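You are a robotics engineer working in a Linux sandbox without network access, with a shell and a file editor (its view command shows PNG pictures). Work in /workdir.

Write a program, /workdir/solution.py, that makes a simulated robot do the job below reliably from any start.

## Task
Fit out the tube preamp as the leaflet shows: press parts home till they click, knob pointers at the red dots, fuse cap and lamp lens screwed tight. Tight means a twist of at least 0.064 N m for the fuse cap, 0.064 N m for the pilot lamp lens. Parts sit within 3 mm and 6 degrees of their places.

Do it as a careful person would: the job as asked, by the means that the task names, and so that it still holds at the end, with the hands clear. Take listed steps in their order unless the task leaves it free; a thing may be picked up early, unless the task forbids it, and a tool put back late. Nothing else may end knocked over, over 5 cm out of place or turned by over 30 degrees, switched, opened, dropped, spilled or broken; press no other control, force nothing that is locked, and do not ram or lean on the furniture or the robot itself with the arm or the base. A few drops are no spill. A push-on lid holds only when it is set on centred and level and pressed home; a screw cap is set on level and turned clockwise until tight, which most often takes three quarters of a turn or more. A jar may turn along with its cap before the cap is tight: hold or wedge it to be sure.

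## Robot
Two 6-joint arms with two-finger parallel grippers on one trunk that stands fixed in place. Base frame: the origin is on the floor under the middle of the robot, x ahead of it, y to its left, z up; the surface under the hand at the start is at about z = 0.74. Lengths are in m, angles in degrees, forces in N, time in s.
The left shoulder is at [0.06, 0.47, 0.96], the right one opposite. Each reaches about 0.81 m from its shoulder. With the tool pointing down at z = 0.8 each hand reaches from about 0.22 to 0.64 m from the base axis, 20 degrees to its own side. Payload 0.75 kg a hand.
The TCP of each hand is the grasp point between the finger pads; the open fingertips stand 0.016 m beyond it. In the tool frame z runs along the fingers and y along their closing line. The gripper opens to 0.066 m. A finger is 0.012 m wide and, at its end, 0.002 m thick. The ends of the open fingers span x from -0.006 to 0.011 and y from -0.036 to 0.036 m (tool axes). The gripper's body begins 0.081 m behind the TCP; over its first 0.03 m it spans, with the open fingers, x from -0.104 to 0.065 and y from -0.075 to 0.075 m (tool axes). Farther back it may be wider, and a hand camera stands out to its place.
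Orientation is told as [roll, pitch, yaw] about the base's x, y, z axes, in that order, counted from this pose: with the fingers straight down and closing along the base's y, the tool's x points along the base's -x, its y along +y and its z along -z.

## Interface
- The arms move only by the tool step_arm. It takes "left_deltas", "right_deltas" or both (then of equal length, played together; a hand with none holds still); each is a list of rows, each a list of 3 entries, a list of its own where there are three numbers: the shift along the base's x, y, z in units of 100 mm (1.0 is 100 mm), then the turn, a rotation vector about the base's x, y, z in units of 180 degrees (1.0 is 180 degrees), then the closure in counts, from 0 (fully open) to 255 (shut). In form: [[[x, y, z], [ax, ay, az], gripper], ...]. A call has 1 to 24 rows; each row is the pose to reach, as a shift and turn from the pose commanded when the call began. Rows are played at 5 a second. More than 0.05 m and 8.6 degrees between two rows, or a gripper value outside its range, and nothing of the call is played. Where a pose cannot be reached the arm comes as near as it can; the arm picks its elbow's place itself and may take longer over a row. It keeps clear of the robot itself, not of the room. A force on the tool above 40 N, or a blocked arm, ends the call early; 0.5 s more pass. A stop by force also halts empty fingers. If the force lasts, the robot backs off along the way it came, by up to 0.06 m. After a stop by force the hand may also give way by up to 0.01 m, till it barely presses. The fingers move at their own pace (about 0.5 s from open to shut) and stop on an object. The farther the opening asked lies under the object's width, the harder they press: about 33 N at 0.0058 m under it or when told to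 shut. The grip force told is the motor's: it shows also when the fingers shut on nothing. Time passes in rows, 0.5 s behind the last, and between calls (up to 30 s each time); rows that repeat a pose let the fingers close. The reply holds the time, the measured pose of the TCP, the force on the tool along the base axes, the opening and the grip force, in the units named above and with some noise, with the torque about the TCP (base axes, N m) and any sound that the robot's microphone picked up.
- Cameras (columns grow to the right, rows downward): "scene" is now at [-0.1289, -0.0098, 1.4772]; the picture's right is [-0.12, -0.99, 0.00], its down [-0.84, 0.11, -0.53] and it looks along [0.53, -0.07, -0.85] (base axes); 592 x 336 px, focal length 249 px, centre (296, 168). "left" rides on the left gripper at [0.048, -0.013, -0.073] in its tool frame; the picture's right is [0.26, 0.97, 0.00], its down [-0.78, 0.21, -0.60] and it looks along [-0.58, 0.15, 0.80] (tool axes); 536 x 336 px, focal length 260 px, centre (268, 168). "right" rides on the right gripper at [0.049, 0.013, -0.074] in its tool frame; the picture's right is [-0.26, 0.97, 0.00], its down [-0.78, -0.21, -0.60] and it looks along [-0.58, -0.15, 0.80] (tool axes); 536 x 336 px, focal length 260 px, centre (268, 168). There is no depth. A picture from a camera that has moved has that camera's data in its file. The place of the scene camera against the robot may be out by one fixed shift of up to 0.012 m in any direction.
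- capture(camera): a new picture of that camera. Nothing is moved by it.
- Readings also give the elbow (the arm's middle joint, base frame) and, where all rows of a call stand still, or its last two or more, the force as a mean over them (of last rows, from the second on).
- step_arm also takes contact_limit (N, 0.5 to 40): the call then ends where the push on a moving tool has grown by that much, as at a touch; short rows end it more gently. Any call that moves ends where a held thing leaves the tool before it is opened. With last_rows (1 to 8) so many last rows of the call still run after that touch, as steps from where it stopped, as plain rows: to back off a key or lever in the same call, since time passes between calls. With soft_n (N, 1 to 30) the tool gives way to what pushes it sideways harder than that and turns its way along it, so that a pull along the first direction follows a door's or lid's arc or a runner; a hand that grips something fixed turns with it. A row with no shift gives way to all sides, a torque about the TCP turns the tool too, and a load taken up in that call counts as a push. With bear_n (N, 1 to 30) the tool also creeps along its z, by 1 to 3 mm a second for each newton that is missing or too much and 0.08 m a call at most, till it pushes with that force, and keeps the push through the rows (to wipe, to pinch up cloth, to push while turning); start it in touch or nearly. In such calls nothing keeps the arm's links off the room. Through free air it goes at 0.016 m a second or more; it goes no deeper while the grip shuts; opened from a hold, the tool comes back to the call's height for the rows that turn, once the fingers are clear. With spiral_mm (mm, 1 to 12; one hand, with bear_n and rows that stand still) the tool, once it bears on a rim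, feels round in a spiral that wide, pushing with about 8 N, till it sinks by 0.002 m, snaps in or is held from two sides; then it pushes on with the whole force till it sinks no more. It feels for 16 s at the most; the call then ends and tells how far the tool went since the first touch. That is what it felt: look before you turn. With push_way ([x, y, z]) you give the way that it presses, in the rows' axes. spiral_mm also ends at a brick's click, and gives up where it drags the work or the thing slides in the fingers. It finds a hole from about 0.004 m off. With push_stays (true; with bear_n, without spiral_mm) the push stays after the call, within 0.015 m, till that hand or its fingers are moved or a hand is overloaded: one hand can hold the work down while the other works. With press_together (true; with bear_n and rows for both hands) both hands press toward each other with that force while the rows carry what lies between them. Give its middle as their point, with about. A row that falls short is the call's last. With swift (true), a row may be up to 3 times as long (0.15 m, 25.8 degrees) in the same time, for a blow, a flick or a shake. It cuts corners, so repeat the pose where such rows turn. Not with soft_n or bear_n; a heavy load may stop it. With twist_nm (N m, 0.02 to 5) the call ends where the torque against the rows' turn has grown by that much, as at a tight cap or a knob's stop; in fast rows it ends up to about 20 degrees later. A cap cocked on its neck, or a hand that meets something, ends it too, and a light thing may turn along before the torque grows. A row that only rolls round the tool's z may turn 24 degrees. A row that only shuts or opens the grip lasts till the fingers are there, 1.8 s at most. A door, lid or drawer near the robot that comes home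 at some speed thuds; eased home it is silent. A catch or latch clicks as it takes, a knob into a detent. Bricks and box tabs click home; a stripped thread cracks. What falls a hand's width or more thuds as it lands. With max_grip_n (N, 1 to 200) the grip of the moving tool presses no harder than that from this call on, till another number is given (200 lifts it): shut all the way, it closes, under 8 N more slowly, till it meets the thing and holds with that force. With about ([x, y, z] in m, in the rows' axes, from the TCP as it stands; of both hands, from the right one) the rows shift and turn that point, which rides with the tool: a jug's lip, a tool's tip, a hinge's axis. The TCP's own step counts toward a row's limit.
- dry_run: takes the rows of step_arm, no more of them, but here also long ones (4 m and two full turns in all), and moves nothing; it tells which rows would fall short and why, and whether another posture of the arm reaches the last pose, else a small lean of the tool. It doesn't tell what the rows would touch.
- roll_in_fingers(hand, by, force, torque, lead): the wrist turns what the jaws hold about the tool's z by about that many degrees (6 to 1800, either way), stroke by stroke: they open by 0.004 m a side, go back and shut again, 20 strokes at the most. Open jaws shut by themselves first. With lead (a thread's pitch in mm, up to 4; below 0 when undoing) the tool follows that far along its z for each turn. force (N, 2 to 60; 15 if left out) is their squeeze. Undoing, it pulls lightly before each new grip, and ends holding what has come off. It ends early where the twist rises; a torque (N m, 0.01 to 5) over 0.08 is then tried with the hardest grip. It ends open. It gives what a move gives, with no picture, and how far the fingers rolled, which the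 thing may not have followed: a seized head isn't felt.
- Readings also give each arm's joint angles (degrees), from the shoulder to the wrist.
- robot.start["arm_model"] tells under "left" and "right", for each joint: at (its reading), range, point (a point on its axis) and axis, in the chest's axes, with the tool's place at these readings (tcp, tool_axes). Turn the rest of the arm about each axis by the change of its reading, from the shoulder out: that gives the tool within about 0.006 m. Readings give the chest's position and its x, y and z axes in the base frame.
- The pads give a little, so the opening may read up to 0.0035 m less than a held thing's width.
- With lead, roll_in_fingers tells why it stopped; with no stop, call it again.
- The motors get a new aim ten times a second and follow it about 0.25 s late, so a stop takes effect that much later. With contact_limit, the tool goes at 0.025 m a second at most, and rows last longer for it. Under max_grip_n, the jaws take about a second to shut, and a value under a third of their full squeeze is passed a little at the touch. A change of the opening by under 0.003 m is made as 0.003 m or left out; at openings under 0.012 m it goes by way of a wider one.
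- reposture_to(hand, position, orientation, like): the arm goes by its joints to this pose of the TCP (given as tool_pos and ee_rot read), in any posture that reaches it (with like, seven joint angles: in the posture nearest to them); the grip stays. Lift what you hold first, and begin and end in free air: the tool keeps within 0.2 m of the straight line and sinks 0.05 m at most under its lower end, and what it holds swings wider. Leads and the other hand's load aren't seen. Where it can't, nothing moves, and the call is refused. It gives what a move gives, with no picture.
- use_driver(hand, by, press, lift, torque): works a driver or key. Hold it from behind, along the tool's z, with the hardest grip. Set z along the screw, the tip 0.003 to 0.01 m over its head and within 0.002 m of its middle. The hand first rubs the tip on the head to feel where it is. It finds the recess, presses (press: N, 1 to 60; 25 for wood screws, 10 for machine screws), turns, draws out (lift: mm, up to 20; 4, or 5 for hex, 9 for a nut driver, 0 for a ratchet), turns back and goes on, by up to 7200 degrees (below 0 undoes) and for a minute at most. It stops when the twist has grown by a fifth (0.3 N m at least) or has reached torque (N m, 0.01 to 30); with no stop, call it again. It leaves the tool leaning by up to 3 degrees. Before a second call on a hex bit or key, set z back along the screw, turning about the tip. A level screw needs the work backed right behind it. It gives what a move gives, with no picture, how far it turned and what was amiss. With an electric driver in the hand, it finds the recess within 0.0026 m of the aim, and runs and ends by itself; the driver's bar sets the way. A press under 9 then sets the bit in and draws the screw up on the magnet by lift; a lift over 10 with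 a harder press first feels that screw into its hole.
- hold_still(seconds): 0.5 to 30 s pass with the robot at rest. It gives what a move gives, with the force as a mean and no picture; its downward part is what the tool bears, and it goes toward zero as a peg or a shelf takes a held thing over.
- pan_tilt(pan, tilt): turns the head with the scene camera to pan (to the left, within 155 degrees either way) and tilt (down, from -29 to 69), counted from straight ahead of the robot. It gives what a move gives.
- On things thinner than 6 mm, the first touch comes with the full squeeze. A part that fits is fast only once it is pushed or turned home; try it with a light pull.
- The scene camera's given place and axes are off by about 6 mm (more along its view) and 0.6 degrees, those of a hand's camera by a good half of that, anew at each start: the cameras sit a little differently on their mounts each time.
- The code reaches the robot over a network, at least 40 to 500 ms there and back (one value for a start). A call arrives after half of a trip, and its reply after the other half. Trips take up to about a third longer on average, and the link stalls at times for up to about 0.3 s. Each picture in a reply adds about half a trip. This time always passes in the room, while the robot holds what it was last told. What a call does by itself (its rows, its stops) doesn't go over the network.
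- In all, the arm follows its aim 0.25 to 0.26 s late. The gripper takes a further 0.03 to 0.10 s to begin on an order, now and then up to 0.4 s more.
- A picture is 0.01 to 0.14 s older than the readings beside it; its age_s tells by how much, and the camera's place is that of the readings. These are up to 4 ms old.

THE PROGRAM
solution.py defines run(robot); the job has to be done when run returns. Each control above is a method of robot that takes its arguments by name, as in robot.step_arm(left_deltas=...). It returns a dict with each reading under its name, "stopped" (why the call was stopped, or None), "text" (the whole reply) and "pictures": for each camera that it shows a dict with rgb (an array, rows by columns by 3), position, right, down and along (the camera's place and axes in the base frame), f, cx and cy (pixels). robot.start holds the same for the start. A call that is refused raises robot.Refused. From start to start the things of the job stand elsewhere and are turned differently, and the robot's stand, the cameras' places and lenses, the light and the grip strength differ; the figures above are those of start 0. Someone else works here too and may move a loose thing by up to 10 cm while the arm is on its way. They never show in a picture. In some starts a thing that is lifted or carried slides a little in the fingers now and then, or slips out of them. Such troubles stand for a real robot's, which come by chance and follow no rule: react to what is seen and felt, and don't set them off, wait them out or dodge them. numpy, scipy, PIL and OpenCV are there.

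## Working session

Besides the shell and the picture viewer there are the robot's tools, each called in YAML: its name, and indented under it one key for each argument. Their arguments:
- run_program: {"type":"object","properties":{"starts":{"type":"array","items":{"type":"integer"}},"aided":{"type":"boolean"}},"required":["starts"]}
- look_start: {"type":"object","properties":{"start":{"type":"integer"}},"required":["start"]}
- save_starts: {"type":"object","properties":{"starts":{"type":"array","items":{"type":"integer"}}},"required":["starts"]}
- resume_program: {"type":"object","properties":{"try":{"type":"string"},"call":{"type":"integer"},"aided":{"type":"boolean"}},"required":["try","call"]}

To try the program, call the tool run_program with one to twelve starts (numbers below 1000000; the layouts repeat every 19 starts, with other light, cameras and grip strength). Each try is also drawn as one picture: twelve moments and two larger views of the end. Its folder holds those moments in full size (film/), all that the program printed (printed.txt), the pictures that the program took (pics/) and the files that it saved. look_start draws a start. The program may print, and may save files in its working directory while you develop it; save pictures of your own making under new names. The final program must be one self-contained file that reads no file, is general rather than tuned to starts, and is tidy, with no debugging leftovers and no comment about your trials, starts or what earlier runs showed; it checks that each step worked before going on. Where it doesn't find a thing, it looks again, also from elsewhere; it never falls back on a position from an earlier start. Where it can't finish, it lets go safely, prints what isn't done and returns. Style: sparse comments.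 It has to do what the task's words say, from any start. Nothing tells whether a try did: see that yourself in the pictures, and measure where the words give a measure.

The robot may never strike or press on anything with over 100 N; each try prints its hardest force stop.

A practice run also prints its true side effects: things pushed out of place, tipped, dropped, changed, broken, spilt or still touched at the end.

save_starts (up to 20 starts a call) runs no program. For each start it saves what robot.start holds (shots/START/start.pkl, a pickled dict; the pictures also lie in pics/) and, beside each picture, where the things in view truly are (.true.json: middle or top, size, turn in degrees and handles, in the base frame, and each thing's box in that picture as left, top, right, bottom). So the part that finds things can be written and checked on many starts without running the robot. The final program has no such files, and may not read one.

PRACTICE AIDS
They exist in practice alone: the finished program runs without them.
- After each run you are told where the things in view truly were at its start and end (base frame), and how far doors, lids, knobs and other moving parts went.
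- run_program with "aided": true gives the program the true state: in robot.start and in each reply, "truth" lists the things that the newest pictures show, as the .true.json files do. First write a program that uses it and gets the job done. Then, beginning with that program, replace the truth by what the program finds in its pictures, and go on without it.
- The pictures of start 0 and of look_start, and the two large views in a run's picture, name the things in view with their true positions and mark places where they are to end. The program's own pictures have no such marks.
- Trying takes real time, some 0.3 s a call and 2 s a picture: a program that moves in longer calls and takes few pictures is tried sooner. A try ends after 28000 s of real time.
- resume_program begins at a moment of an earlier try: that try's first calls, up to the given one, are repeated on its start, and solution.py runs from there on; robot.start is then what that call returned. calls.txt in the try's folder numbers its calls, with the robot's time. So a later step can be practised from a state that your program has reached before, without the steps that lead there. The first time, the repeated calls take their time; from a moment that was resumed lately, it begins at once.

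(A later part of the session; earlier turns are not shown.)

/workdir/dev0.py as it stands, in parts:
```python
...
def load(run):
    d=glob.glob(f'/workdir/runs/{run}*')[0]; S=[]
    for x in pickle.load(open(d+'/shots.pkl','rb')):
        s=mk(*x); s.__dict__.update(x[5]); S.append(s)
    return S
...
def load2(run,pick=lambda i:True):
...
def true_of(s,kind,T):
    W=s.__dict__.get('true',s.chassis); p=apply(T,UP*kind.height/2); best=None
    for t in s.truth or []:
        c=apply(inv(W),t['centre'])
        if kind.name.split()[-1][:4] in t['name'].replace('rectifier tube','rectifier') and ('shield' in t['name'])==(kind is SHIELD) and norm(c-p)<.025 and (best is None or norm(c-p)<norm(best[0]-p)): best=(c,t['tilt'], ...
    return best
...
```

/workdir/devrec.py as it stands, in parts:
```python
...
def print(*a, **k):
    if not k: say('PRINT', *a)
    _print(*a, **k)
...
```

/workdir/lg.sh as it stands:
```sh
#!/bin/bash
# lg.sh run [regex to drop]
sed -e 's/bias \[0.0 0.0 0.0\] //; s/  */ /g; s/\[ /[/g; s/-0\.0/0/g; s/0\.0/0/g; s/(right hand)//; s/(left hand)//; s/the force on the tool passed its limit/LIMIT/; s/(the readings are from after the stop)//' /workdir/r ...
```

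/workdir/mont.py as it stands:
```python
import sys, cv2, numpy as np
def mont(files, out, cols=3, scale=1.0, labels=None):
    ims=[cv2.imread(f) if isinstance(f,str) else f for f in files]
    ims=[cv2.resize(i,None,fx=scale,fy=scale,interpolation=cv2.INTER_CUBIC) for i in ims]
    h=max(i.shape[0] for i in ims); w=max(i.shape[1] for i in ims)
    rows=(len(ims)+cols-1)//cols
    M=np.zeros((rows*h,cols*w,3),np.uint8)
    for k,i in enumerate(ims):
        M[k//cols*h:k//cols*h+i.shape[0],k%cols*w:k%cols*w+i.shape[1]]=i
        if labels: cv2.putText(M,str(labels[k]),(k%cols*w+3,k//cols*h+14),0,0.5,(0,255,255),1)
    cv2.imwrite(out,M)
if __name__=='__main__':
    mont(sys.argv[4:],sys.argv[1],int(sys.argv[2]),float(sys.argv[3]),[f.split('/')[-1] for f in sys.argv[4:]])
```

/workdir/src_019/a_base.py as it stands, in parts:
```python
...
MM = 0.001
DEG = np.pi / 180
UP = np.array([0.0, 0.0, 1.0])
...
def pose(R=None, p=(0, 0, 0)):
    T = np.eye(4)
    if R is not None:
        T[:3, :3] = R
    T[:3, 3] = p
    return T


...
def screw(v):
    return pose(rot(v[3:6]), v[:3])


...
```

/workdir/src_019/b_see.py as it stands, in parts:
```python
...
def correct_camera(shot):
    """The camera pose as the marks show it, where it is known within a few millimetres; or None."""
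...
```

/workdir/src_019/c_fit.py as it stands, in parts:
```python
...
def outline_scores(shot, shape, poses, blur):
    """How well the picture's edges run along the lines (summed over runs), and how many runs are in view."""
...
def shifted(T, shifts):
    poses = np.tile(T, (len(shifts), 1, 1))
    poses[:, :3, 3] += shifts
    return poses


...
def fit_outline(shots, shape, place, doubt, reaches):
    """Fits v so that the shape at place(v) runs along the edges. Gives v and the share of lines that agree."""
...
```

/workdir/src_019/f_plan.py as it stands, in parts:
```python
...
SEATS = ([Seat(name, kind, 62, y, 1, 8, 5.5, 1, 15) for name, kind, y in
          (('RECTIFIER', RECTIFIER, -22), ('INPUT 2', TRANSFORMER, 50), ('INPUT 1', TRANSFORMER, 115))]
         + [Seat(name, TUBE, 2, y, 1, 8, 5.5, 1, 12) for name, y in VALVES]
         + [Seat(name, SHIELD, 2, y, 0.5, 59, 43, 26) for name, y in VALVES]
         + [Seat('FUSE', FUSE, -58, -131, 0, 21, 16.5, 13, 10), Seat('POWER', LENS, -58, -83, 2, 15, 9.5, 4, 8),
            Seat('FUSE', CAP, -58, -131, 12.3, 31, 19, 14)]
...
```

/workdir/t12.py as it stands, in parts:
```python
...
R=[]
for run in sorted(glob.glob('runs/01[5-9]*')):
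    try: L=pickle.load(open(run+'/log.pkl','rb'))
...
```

View /workdir/v/a.png

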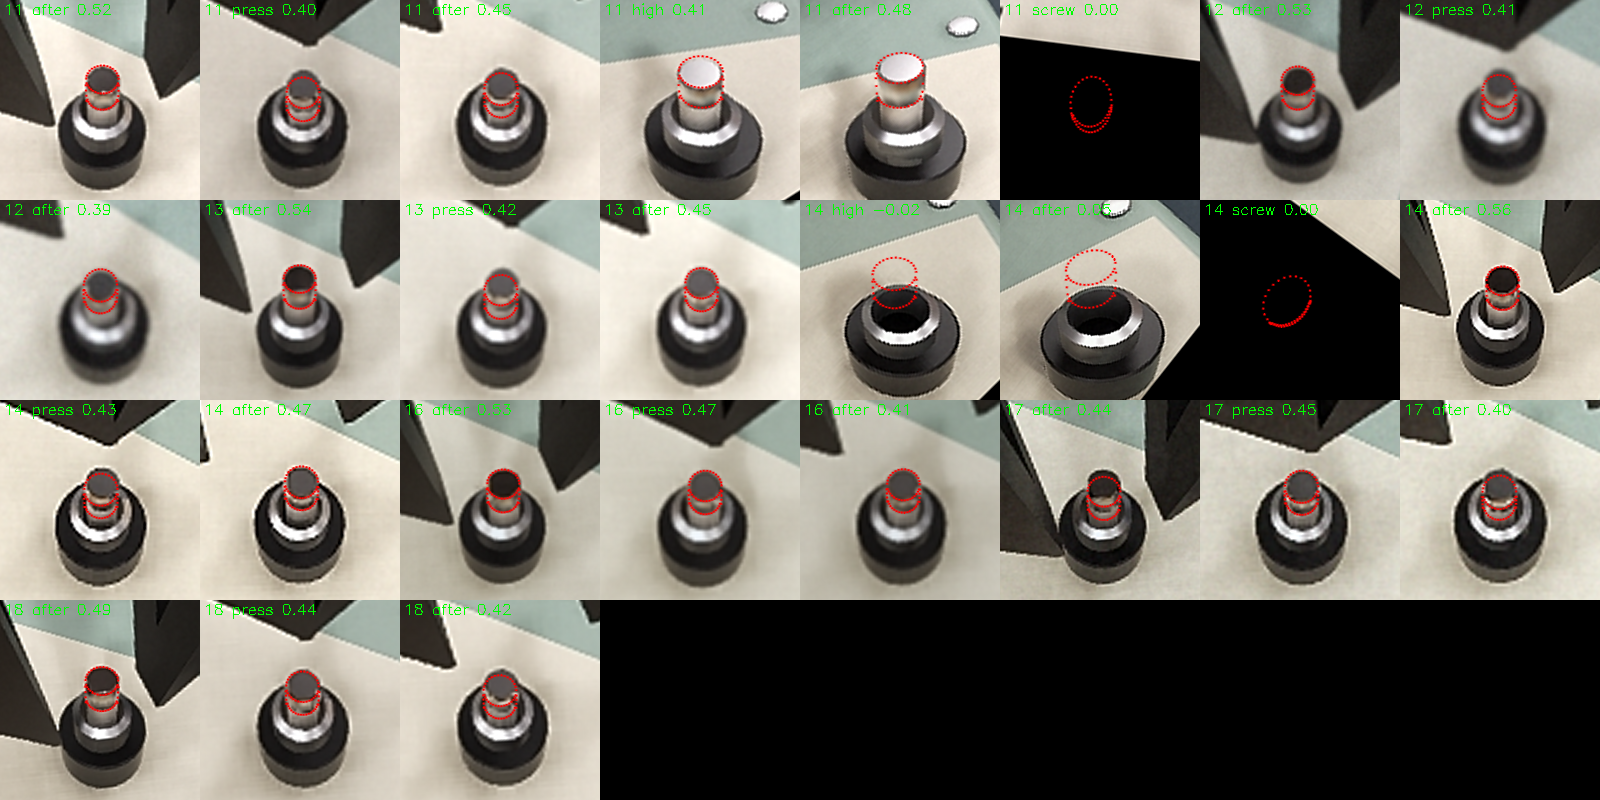

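```bash
cd /workdir && cat > t14.py <<'E'
from dev0 import *
def seat_of(step):
    for s in SEATS:
        if s.kind.name.split()[-1][:5]+' '+s.name.replace(' ','')[:6]==step: yield s
def insp(shot,kind,P):
    poses=shifted(P,MM*np.mgrid[-1.5:1.6:.5,-1.5:1.6:.5,-1:8.1:.75].reshape(3,-1).T)
    total,seen=outline_scores(shot,kind.bare,poses,1.0); sc=total/(seen+2)
    T=poses[sc.argmax()]
    v,share=fit_outline([shot],kind.bare,lambda v:T@screw(np.r_[v,0]),[MM,MM,MM,DEG,DEG],(2,1.5))
    return sc.max(),share,T@screw(np.r_[v,0]),T
for run in sorted(glob.glob('runs/01[5-9]*')):
    try: S=load2(run[5:],lambda m:m['tag'] in('after','screw'))
    except Exception: continue
    for s in S:
        seat=next(seat_of(s.step),None)
        if seat is None or 'fuse F' in s.step and s.k%3: continue
        c=correct_camera(s)
        if c is not None: s.camera=c
        a=insp(s,seat.kind,seat.pose); neg=[insp(s,seat.kind,pose(None,MM*np.array(d))@seat.pose)[0] for d in((0,9,0),(-9,0,0))]
        tr=true_of(s,seat.kind,a[2]); e='' if tr is None else ((tr[0]-UP*seat.kind.height/2-seat.pose[:3,3])/MM).round(1)
        print(run[5:8],run[-2:],s.k,'%-12s'%s.step,s.tag,'+-'[c is None],'%.2f share %.2f'%a[:2],np.round(neg,2),((a[2]-seat.pose)[:3,3]/MM).round(1),'%.1f'%((a[3]-seat.pose)[2,3]/MM),e)
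E
python3 t14.py
```

```text
015 11 26 recti RECTIF after + 0.45 share 0.77 [0.12 0.28] [-1.5 -0.1 -0.8] -1.0 [-0. -0. -0.]
015 11 33 trans INPUT2 after + 0.65 share 0.74 [0.2  0.47] [-1.   0.2  0.5] 0.5 [-0.   0.   0.5]
015 11 43 trans INPUT1 after - 0.62 share 0.72 [0.14 0.26] [-0.8  0.7  0.2] -0.2 [-0.   0.   0.5]
015 11 50 tube V4      after + 0.50 share 0.88 [0.26 0.13] [ 0.1 -0.1 -0.1] -0.2 [ 0. -0. -0.]
015 11 58 tube V3      after + 0.50 share 0.82 [0.27 0.28] [ 0.5 -0.4 -0.3] -0.2 [ 0. -0. -0.]
015 13 42 lens POWER   after + 0.64 share 0.79 [0.18 0.16] [0.9 0.4 1.8] 1.3 
015 13 43 lens POWER   screw + 0.57 share 0.79 [0.19 0.1 ] [0.  0.3 2.4] 2.0 
015 13 44 lens POWER   screw + 0.58 share 0.84 [0.16 0.07] [-0.   0.5  1.8] 1.3 
015 13 45 lens POWER   screw + 0.58 share 0.84 [0.2  0.06] [0.  0.3 1.8] 2.0 
015 13 46 lens POWER   screw + 0.58 share 0.84 [0.18 0.06] [0.1 0.7 1. ] 0.5 
015 13 47 lens POWER   screw + 0.57 share 0.84 [0.19 0.08] [-0.1  0.8  0.9] 0.5 
015 13 48 lens POWER   screw + 0.55 share 0.84 [0.16 0.09] [0.1 0.4 1.1] 1.3 
015 13 49 lens POWER   screw + 0.57 share 0.84 [0.21 0.07] [0.  0.5 0.6] 0.5 
015 13 50 lens POWER   screw + 0.60 share 0.79 [0.2  0.05] [-0.   0.4  0.7] 0.5 
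015 13 51 lens POWER   screw + 0.57 share 0.84 [0.16 0.04] [-0.1  0.6  0.2] -0.2 
015 13 52 lens POWER   screw + 0.56 share 0.84 [0.18 0.05] [-0.1  0.5 -0.1] -0.2 
015 13 53 lens POWER   screw + 0.56 share 0.79 [0.16 0.07] [ 0.   0.1 -0. ] 0.5 
015 13 54 lens POWER   screw + 0.58 share 0.79 [0.18 0.04] [ 0.   0.3 -0.5] -0.2 
015 13 55 lens POWER   screw + 0.56 share 0.74 [0.19 0.05] [ 0.   0.7 -0.8] -1.0 
015 13 56 lens POWER   screw + 0.57 share 0.84 [0.2  0.07] [-0.   0.  -0.2] -0.2 
015 13 57 lens POWER   screw + 0.58 share 0.79 [0.22 0.07] [-0.   0.4 -0.7] -1.0 
015 13 58 lens POWER   screw + 0.57 share 0.84 [0.22 0.08] [ 0.   0.1 -0.2] -0.2 
015 13 65 cap FUSE     after + 0.58 share 0.71 [0.02 0.22] [-0.9 -0.5  3.9] 3.5 
015 13 66 cap FUSE     screw + 0.50 share 0.76 [0.19 0.09] [ 0.  -0.4  2.7] 2.0 
015 13 67 cap FUSE     screw + 0.54 share 0.85 [0.23 0.1 ] [-0.  -0.4  2.6] 2.8 
015 13 68 cap FUSE     screw + 0.47 share 0.67 [0.2  0.02] [-0.4  0.6  1.2] 0.5 
015 13 69 cap FUSE     screw + 0.46 share 0.86 [0.17 0.01] [ 0.  -0.9  2.1] 1.2 
015 13 70 cap FUSE     screw + 0.48 share 0.76 [0.19 0.05] [ 0.1 -0.5  1.3] 0.5 
015 13 71 cap FUSE     screw + 0.47 share 0.71 [0.19 0.04] [-0.3  0.7 -0. ] -1.0 
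015 13 72 cap FUSE     screw + 0.45 share 0.76 [0.2  0.12] [ 0.1 -0.4  0.8] 0.5 
015 13 73 cap FUSE     screw + 0.46 share 0.76 [0.18 0.03] [-0.  -0.1  0.2] -0.3 
015 13 74 cap FUSE     screw + 0.47 share 0.62 [0.22 0.03] [-0.1 -0.3  0.1] -1.0 
015 13 75 cap FUSE     screw + 0.45 share 0.76 [0.2  0.07] [-0.  -0.4 -0.1] -0.3 
015 13 76 cap FUSE     screw + 0.49 share 0.62 [0.18 0.03] [ 0.1 -0.2 -0.3] -1.0 
015 13 77 cap FUSE     screw + 0.48 share 0.67 [0.18 0.03] [ 0.1 -0.3 -0.2] -1.0 
015 14 31 knob GAIN1   after + 0.55 share 0.84 [0.12 0.18] [-0.1  0.2 -0.3] -1.0 [ 0.   0.  -0.5]
015 14 49 knob LEVEL1  after + 0.53 share 0.74 [0.16 0.16] [ 0.4 -0.4 -1.2] -1.0 [ 0.   0.  -0.5]
015 14 58 knob GAIN2   after + 0.64 share 0.79 [0.17 0.18] [-0.5 -0.7  1.1] 0.5 [0.  0.  0.5]
015 14 68 knob LEVEL2  after + 0.60 share 0.84 [0.11 0.15] [-0.1  0.1 -0.6] -0.3 [ 0.  -0.  -0.5]
015 15 75 cap FUSE     after + 0.60 share 0.81 [0.08 0.21] [1.  1.8 3.4] 3.5 [ 0.3 -0.   2.7]
015 15 76 cap FUSE     screw + 0.56 share 0.80 [0.23 0.1 ] [ 0.2 -1.3  3.8] 3.5 [ 0.3 -0.   2.7]
015 15 77 cap FUSE     screw + 0.57 share 0.81 [0.19 0.14] [ 0.2 -1.2  3.4] 3.5 [ 0.3 -0.   2.7]
015 15 78 cap FUSE     screw + 0.51 share 0.69 [0.27 0.06] [0.1 0.1 1.6] 1.2 [ 0.3 -0.   1.7]
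015 15 79 cap FUSE     screw + 0.48 share 0.65 [0.22 0.07] [ 0.2 -0.7  2.4] 2.0 [ 0.3 -0.   1.7]
015 15 80 cap FUSE     screw + 0.57 share 0.76 [0.21 0.1 ] [ 0.1 -0.6  1.4] 0.5 [ 0.3 -0.   1.7]
015 15 81 cap FUSE     screw + 0.54 share 0.71 [0.19 0.1 ] [ 0.1 -1.2  2. ] 2.0 [ 0.3 -0.   0.7]
015 15 82 cap FUSE     screw + 0.49 share 0.71 [0.24 0.08] [ 0.1 -0.7  1.3] 1.2 [ 0.3 -0.   0.7]
015 15 83 cap FUSE     screw + 0.51 share 0.68 [0.21 0.07] [ 0.  -0.7  0.8] 0.5 [ 0.3 -0.   0.7]
015 15 84 cap FUSE     screw + 0.57 share 0.76 [0.15 0.13] [ 0.2 -0.7  0.5] -0.3 [ 0.3 -0.  -0.3]
015 15 85 cap FUSE     screw + 0.54 share 0.67 [0.19 0.07] [ 0.1 -0.6  0.4] 0.5 [ 0.3 -0.  -0.3]
015 15 86 cap FUSE     screw + 0.54 share 0.76 [0.17 0.07] [ 0.1 -0.1 -0.3] -1.0 [ 0.3 -0.  -0.3]
015 15 87 cap FUSE     screw + 0.56 share 0.67 [0.16 0.01] [-0.  -0.3 -0.4] -1.0 [ 0.3 -0.  -0.3]
015 16 26 recti RECTIF after + 0.44 share 0.77 [0.12 0.27] [-1.4 -0.2 -1.2] -1.0 [-0. -0. -0.]
015 16 33 tube V4      after + 0.50 share 0.82 [0.23 0.15] [ 0.1 -0.1 -0. ] 0.5 [ 0. -0. -0.]
015 16 46 shiel V4     after - 0.63 share 0.78 [0.11 0.24] [-0.4 -0.   1.7] 1.2 [ 0. -0.  1.]
019 11 30 fuse FUSE    after + 0.40 share 0.71 [0.11 0.27] [ 0.2 -0.2  0.9] 1.2 [-0.  0. -0.]
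019 11 37 lens POWER   after + 0.58 share 0.74 [0.14 0.22] [0.1 0.  2.8] 2.8 
019 11 38 lens POWER   screw + 0.59 share 0.84 [0.25 0.06] [-0.1 -0.6  3.9] 4.2 [-0.   0.   3.5]
019 12 41 cap FUSE     after + 0.61 share 0.71 [0.04 0.28] [0.1 0.4 2.2] 1.2 [-0.5 -0.1  2.7]
019 12 42 cap FUSE     screw + 0.60 share 0.76 [0.26 0.05] [0.2 0.  1.8] 1.2 [-0.5 -0.1  2.7]
019 13 64 knob GAIN1   after + 0.64 share 0.84 [0.13 0.19] [-0.   0.  -0.7] -1.0 [ 0.   0.  -0.5]
019 13 75 knob LEVEL1  after + 0.61 share 0.79 [0.12 0.26] [ 0.  -0.2 -1. ] -0.3 [ 0.   0.  -0.5]
019 14 27 lens POWER   after + 0.42 share 0.63 [0.23 0.3 ] [-1.2  1.6  0.6] 0.5 
019 14 28 lens POWER   screw + 0.41 share 0.53 [0.18 0.06] [ 1.5  0.5 -1. ] -1.0 
019 14 66 fuse FUSE    after + 0.44 share 0.86 [0.08 0.26] [ 0.7  0.2 -0.4] -0.2 [ 1.  0. -0.]
019 15 22 recti RECTIF after - 0.49 share 0.80 [0.18 0.25] [-0.8  0.8  0.5] 0.5 [ 0.4  0.1 -0. ]
019 15 28 trans INPUT2 after + 0.69 share 0.81 [0.12 0.37] [-0.8 -0.2  0.7] 0.5 [0.1 0.1 0.5]
019 15 35 tube V4      after + 0.48 share 0.88 [0.19 0.21] [0.2 0.2 0.1] -0.2 [ 0.4  0.  -0. ]
019 15 54 shiel V4     after + 0.66 share 0.76 [0.14 0.21] [-0.4  0.6  1.4] 1.2 [0.4 0.  1. ]
019 15 56 shiel V4     after - 0.56 share 0.57 [0.15 0.19] [ 0.   0.2 -0.5] -1.0 [ 0.4  0.  -0. ]
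019 16 37 tube V4      after + 0.55 share 0.88 [0.24 0.19] [ 0.1 -0.   0.1] 0.5 [ 0. -0. -0.]
019 16 47 shiel V4     after - 0.58 share 0.68 [0.14 0.22] [-0.3  0.   1.4] 1.2 [ 0. -0.  1.]
019 16 49 shiel V4     after - 0.61 share 0.66 [0.12 0.13] [-0.3  0.4  0.2] 0.5 [ 0. -0. -0.]
019 16 55 knob GAIN2   after + 0.61 share 0.84 [0.2  0.19] [ 0.2 -0.  -0.5] -1.0 [ 0.   0.  -0.5]
019 17 34 cap FUSE     after + 0.64 share 0.81 [0.03 0.24] [-0.6 -0.5  3.5] 3.5 
019 17 35 cap FUSE     screw + 0.64 share 0.86 [0.29 0.05] [-0.1 -1.3  4.5] 4.3 
019 17 36 cap FUSE     screw - 0.58 share 0.76 [0.12 0.16] [-0.7  1.3  2. ] 2.0 
019 18 30 fuse FUSE    after + 0.37 share 0.81 [0.23 0.28] [ 0.5 -0.1 -0.5] -0.2 [-1.3  1.  -0. ]
019 18 37 knob LEVEL2  after + 0.56 share 0.84 [0.18 0.23] [ 0.6  0.1 -1. ] -1.0 [-0.5  1.1 -0.5]
019 18 43 tube V3      after + 0.57 share 0.88 [0.16 0.25] [ 0.  -0.1  0.1] 0.5 [ 0.5 -0.  -0. ]
```

```bash
cd /workdir && ./lg.sh 015_start13 "load|locate" 150 | grep screw | head -50; for s in 11 12 17; do ./lg.sh 019_start$s | grep stroke | awk '{printf "%s ",$5}'; echo; done; grep -n "twist_nm" src_01[45]/*.py exp*.py | head
```

```text
 242 lens POWER:screw heading 106 tilt 8
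 257 lens POWER:screw inspect 0.79 [0 -0.1 0.8 -0.4 0 0] 
 260 lens POWER:screw width 19.2
 266 lens POWER:screw stroke 120 wound 0.47 M [22.0 -12.0 2.0] F [-12.2 -13.3 2.5] w 19.5 [0.1 0.4 0.6]
 275 lens POWER:screw inspect 0.84 [0 0 0.4 -0.4 0 0] 
 278 lens POWER:screw width 19.2
 284 lens POWER:screw stroke 120 wound 0.37 M [32.0 -10 10] F [-17.6 -18.4 1.5] w 19.2 [1.1 0 0.8]
 293 lens POWER:screw inspect 0.84 [0 0.1 0 -0.4 0 0] 
 296 lens POWER:screw width 19.2
 302 lens POWER:screw stroke 120 wound 06 M [31.0 -13.0 3.0] F [-17.0 -18.8 0.8] w 19.2 [0.2 0.9 -0.6]
 315 lens POWER:screw inspect 0.79 [0 0 -0.3 -0.4 -0.1 0] 
 318 lens POWER:screw width 19.2
 319 lens POWER:screw >> stopped in row 3 : the torque grew by the amount asked;=
 319 lens POWER:screw stroke 7 wound 00 M [10 -28.0 -7.0] F [-17.9 -16.2 1.0] w 19.5 [-0.8 -0.5 -0.1]
 334 lens POWER:screw inspect 0.84 [0 0.1 -0.3 -0.3 -0.2 0] 
 337 lens POWER:screw width 19.5
 345 lens POWER:screw stroke 120 wound 0.31 M [31.0 -14.0 5.0] F [-19.0 -21.3 1.0] w 19.2 [0.6 0.5 -1.3]
 354 lens POWER:screw inspect 0.84 [0 0.1 -0.6 -0.4 -0.1 0] 
 357 lens POWER:screw width 19.2
 363 lens POWER:screw stroke 120 wound 0.36 M [32.0 -9.0 5.0] F [-15.0 -18.5 0.5] w 19.5 [1.8 0.1 -0.4]
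 377 lens POWER:screw inspect 0.84 [0 0.1 -1.0 -0.3 -0.1 0] 
 380 lens POWER:screw width 19.2
 382 lens POWER:screw >> stopped in row 3 : the torque grew by the amount asked;=
 382 lens POWER:screw stroke 7 wound 00 M [16.0 -31.0 -6.0] F [-17.7 -17.2 -1.8] w 19.8 [-0.3 -0.3 -1.0]
 396 lens POWER:screw inspect 0.79 [0 0 -0.8 -0.2 -0.1 0] 
 399 lens POWER:screw width 19.5
 406 lens POWER:screw stroke 120 wound 0.98 M [26.0 -20 10] F [-17.3 -20.2 2.6] w 19.2 [1.5 0 -1.5]
 415 lens POWER:screw inspect 0.84 [0 -0.2 -1.0 -0.3 0 0] 
 418 lens POWER:screw width 19.2
 424 lens POWER:screw stroke 120 wound 0.21 M [37.0 -9.0 3.0] F [-17.4 -19.7 1.9] w 19.2 [0.1 0.4 -0.9]
 432 lens POWER:screw inspect 0.84 [-0.1 -0.2 -1.4 -0.4 0 0] 
 435 lens POWER:screw width 19.2
 442 lens POWER:screw stroke 120 wound 0.44 M [33.0 -20 1.0] F [-17.0 -19.7 0.6] w 19.2 [0.7 0.3 -2.0]
 451 lens POWER:screw inspect 0.79 [0 0 -1.9 -0.3 0 0] 
 454 lens POWER:screw width 19.2
 460 lens POWER:screw stroke 119 wound 0.82 M [27.0 -8.0 14.0] F [-17.1 -20.8 -0.1] w 19.5 [1.5 0.1 -2.4]
 472 lens POWER:screw inspect 0.79 [0 -0.1 -2.0 -0.2 -0.1 0] 
 475 lens POWER:screw width 19.5
 477 lens POWER:screw >> stopped in row 3 : the torque grew by the amount asked;=
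 477 lens POWER:screw stroke 13 wound 00 M [16.0 -32.0 -13.0] F [-17.4 -15.8 -3.6] w 20 [-0.1 0.1 -2.2]
 489 lens POWER:screw inspect 0.84 [0 -0.2 -1.8 -0.2 -0.2 0] 
 492 lens POWER:screw width 19.2
 498 lens POWER:screw stroke 119 wound 1.32 M [24.0 -11.0 22.0] F [-16.6 -19.3 1.0] w 19.5 [1.9 0.1 -2.1]
 508 lens POWER:screw inspect 0.84 [0 -0.3 -1.9 -0.2 -0.1 0] 
 511 lens POWER:screw width 19.2
 518 lens POWER:screw stroke 119 wound 1.49 M [24.0 -16.0 17.0] F [-15.6 -18.3 1.5] w 19.5 [1.9 0.3 -2.2]
 529 lens POWER:screw inspect 0.79 [0 -0.1 -2.0 -0.1 -0.1 0] 
 532 lens POWER:screw width 19.2
 534 lens POWER:screw >> stopped in row 7 : the torque grew by the amount asked;=
 534 lens POWER:screw stroke 29 wound 00 M [13.0 -25.0 -1.0] F [-4.3 -5.2 -1.4] w 19.5 [0.3 0.8 -3.4]
02 02 04 02 01 01 01 03 02 05 02 09 08 07 0.10 04 0.12 07 05 08 09 04 07 09 
06 00 05 06 05 01 01 02 0.16 06 08 07 07 08 0.12 08 08 09 09 06 09 0.10 0.13 09 
01 01 0.10 06 05 05 0.11 02 0.14 0.14 
src_014/g_job.py:295:            stopped = not arm.follow(path, False, twist_nm=0.12)
src_015/g_job.py:334:            stops = 0 if self.twist(axis, -STROKE, -3 * MM, twist_nm=0.12) else stops + 1
exp5.py:52:            arm.follow(path, False, twist_nm=.12); print('turned', state(arm, T0), arm.torque * 100, arm.width, (arm.tool @ held - pose(None, dst))[:3, 3] * 1000)
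```

```bash
cd /workdir && sed -n 318,345p src_015/g_job.py; cat ed.py; cat tf.py; sed -n 1,200p fake.py | head -150
```

```text
            path.append(q)
        return arm.follow(path, False, **options)

    def screw_tight(self, part, seat):
        """Turns a part clockwise, stroke by stroke, until it twice resists with more than the twist asked for."""
        arm, stops = self.arm, 0
        heading, tilt = plan_stroke(arm, seat, self.others(part))
        tag('screw')  #dev
        say('heading %.0f tilt %d' % (heading, tilt))  #dev
        for stroke in range(16):
            if arm.astray or not stroke:
                self.back_off(part)
                arm.line(raised(grasp_pose(part.kind, part.pose, heading, tilt), 0.025))
            self.place_hand(grasp_pose(part.kind, part.pose, heading, tilt))
            self.shut(part, self.inspect(part, seat), TURNING_GRIP if stops < 2 else 200)
            axis, start = inv(self.bias) @ seat.pose, arm.tool
            stops = 0 if self.twist(axis, -STROKE, -3 * MM, twist_nm=0.12) else stops + 1
            turned = -yaw_of(arm.tool @ inv(start))
            say('stroke %.0f' % turned, 'wound %.2f' % ((arm.aim - arm.q)[5] / DEG), 'M', arm.torque * 100, 'F', arm.force, 'w %.1f' % (arm.width / MM), (self.foot - seat.pose[:3, 3]) / MM)  #dev
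            self.release()
            if stops == 2 + EXTRA:
                return self.back_off(part)
            if not arm.astray:
                self.twist(axis, turned, 8 * MM)
        raise Trouble(f'the {part.kind.name} does not come tight')

    def inspect(self, part, seat):
        """Looks at a part that has been let go of in its seat, from between the open fingers."""
def sub(f,a,b):
    s=open(f).read(); assert s.count(a)>=1,(f,a); open(f,'w').write(s.replace(a,b))
def between(f,a,b,new):
    s=open(f).read(); i=s.index(a); j=s.index(b,i); open(f,'w').write(s[:i]+new+s[j:])
A,B,C,E,P,J='src/d_arm.py','src/b_see.py','src/c_fit.py','src/e_cell.py','src/f_plan.py','src/g_job.py'
import fake,sys,numpy as np,os
from sf import PL
os.makedirs('/tmp/tf',exist_ok=True); src=open('solution.py').read(); os.chdir('/tmp/tf')
G={}; exec(compile(src,'solution.py','exec'),G); pose=G['pose']
NM=dict(zip('xfmr rect tube shield fuse cap lens gain level'.split(),G['KINDS']))
CH=eval(sys.argv[1]) if len(sys.argv)>1 else (.535,.05)
def survey(s):
    for a in s.arms:
        a.chassis=s.rough=pose(None,(*CH,.802)); a.reset(s.rest_pose(a))
    s.parts=[G['Part'](NM[n],pose(None,np.array(p)/1000)) for n in NM for p in PL[n]]
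    for a in s.arms:
        for area in G['AREAS']: s.take_stock(a,area*[1,a.sign,1])
J=G['Job']; J.survey=survey; G['dump']=lambda:0; J.note_stock=lambda *a:0
J.look=lambda s:None; J.locate=lambda s,p,span,e=():0; G['Imprint']=lambda *a:None; G['PLAN']={2:list(range(18))}; G['KEYS']={2:0}
def see(s): s.load.pose=s.tool@s.held; return s.load.pose
J.see_load=see
def insp(s,p,seat): p.pose=seat.pose; return np.eye(4)
J.inspect=insp
def bear(a,f): a.line(G['raised'](a.tool,-.011)); a.astray=True
def push(a,f,p): a.heard+='snap'; return False
G['Arm'].bear=bear; G['Arm'].push=push
sh=J.shut
def shut(s,p,f):
    r.least=p.kind.width; sh(s,p,f)
J.shut=shut
r=fake.make(G,2); n=[0]; r.least=.02
st=r.step_arm
def step_arm(**k):
    o=st(**k)
    for x in('left','right'): o[x+'_torque']=np.array([0,0,.2])
    return o
r.step_arm=step_arm
G['run'](r); print(r.t,r.n)
g=fake.gaps(G,r); print('gap',g.min())
"""kinematic stand-in for the robot: checks row limits and runs the motion code offline"""
import pickle,numpy as np
def make(G,k=2):
    class Fake:
        class Refused(Exception): pass
        def __init__(s):
            s.start=pickle.load(open(f'/workdir/shots/{k}/start.pkl','rb')); s.K={x:G['Chain'](s.start,x) for x in('left','right')}
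            s.q={x:s.K[x].zero.copy() for x in s.K}; s.w={x:.066 for x in s.K}; s.t=0; s.n=0; s.trace=[]; s.m={x:s.q[x].copy() for x in s.K}
        def settle(s,x): s.m[x]=np.clip(s.m[x],s.q[x]-G["SAG"]-G["PLAY"],s.q[x]-G["SAG"]+G["PLAY"])
        def reply(s):
            r=dict(time_s=s.t,text='',stopped=None); s.n+=1
            for x in s.K:
                s.settle(x); q=s.m[x]; T=s.K[x].forward(q)
                r.update({x+'_tool_pos':T[:3,3],x+'_ee_rot':G['Rotation'].from_matrix(T[:3,:3]@G['TOOL_DOWN']).as_euler('xyz',degrees=True),x+'_joint angles':np.degrees(np.insert(q,2,0)),x+'_width':s.w[x],x+'_contact_force':[0,0,0],x+'_torque':[0,0,0]})
            return r
        def step_arm(s,left_deltas=None,right_deltas=None,**kw):
            for x,rows in(('left',left_deltas),('right',right_deltas)):
                if not rows: continue
                assert len(rows)<=24
                T0=P=s.K[x].forward(s.q[x])
                for d,a,g in rows:
                    T=G['pose'](G['rot'](np.array(a)*np.pi)@T0[:3,:3],T0[:3,3]+np.array(d)/10)
                    assert np.linalg.norm((T-P)[:3,3])<.05 and np.linalg.norm(G['rotvec'](T@G['inv'](P)))<np.radians(8.6) and 0<=g<=255
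                    s.q[x]=s.K[x].inverse(T,s.q[x],False); s.settle(x); P=T; s.w[x]=max(s.least,.066*(1-g/255)); s.trace.append((dict(s.q),dict(s.w)))
                s.t+=.2*len(rows)+.7
            return s.reply()
        def reposture_to(s,hand,position,orientation,like):
            s.q[hand]=np.radians(like)[[0,1,3,4,5,6]]; s.t+=3; return s.reply()
        def roll_in_fingers(s,**k): return s.reply()
        def capture(s,camera): return s.start
    return Fake()
def hand(G,w):
    F=G['FINGER'].reshape(-1,3); P=[(F+[0,w/2,0])*[1,s,1] for s in(-1,1)]
    P.append([(x,y,z) for x in np.linspace(-.03,.065,5) for y in np.linspace(-.075,.075,7) for z in (-.081,-.111)])
    P.append([(x,y,z) for x in np.linspace(-.104,-.03,4) for y in (-.03,0,.03) for z in (-.081,-.111)])
    return np.vstack(P)
def gaps(G,r):
    o=[]
    for q,w in r.trace:
        A,B=[G['apply'](r.K[x].forward(q[x]+np.radians([0,1.1,.5,0,.1,0])),hand(G,w[x])) for x in('left','right')]
        o.append(np.linalg.norm(A[:,None]-B[None],axis=2).min())
    return np.array(o)
```

```bash
cd /workdir && grep -n "TURNING_GRIP\b.*=\|EXTRA =" src_015/*.py runs/015_start13/solution.py | head -4; python3 - <<'E'
from dev0 import *
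for run in ('015_start13','015_start15','019_start11','019_start12','019_start17'):
    L=pickle.load(open(f'runs/{run}/log.pkl','rb')); o={}
    for l in L:
        if 'screw' in l['tag'] and l['w']<.023 and len(l['aims'])>8: o.setdefault(l['tag'],[]).append('%.2f'%(-l['M']@l['tool'][:3,2]))
    for k,v in o.items(): print(run,k,' '.join(v))
E
grep -h "grasp_force\|grip" runs/015_start13/printed.txt | head -3; grep -l crack runs/*/log.txt runs/*/printed.txt
```

```text
src_015/g_job.py:8:TURNING_GRIP, EXTRA = 15, 0
runs/015_start13/solution.py:1054:TURNING_GRIP, EXTRA = 15, 0
runs/015_start13/solution.py:1507:        if 'hard' in which: EXTRA = 2
015_start13 lens POWER:screw -0.01 0.05 -0.02 -0.03 0.00 0.00 -0.02 0.06 -0.02 -0.04 0.10 -0.08 0.18 0.13 0.02 -0.06
015_start13 cap FUSE:screw 0.06 0.01 0.05 0.01 0.03 0.09 -0.01 0.07 0.14 0.10 -0.02 -0.09
015_start15 cap FUSE:screw 0.04 0.04 0.04 0.09 0.02 0.09 0.13 0.04 -0.16 -0.11 -0.16 -0.14
019_start11 lens POWER:screw -0.02 0.02 -0.04 0.02 -0.01 -0.01 0.01 0.03 0.02 0.05 0.02 0.09 0.08 0.07 0.10 0.04 0.12 0.07 0.05 0.08 0.10 0.04 0.07 0.09
019_start12 cap FUSE:screw 0.06 0.00 0.05 0.06 0.05 0.01 0.01 0.02 0.16 0.06 0.08 0.07 0.07 0.08 0.12 0.08 0.08 0.09 0.09 0.06 0.09 0.10 0.13 0.09
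019_start17 cap FUSE:screw -0.01 -0.01 0.10 0.06 0.05 0.05 0.11 0.02 0.14 0.14
```

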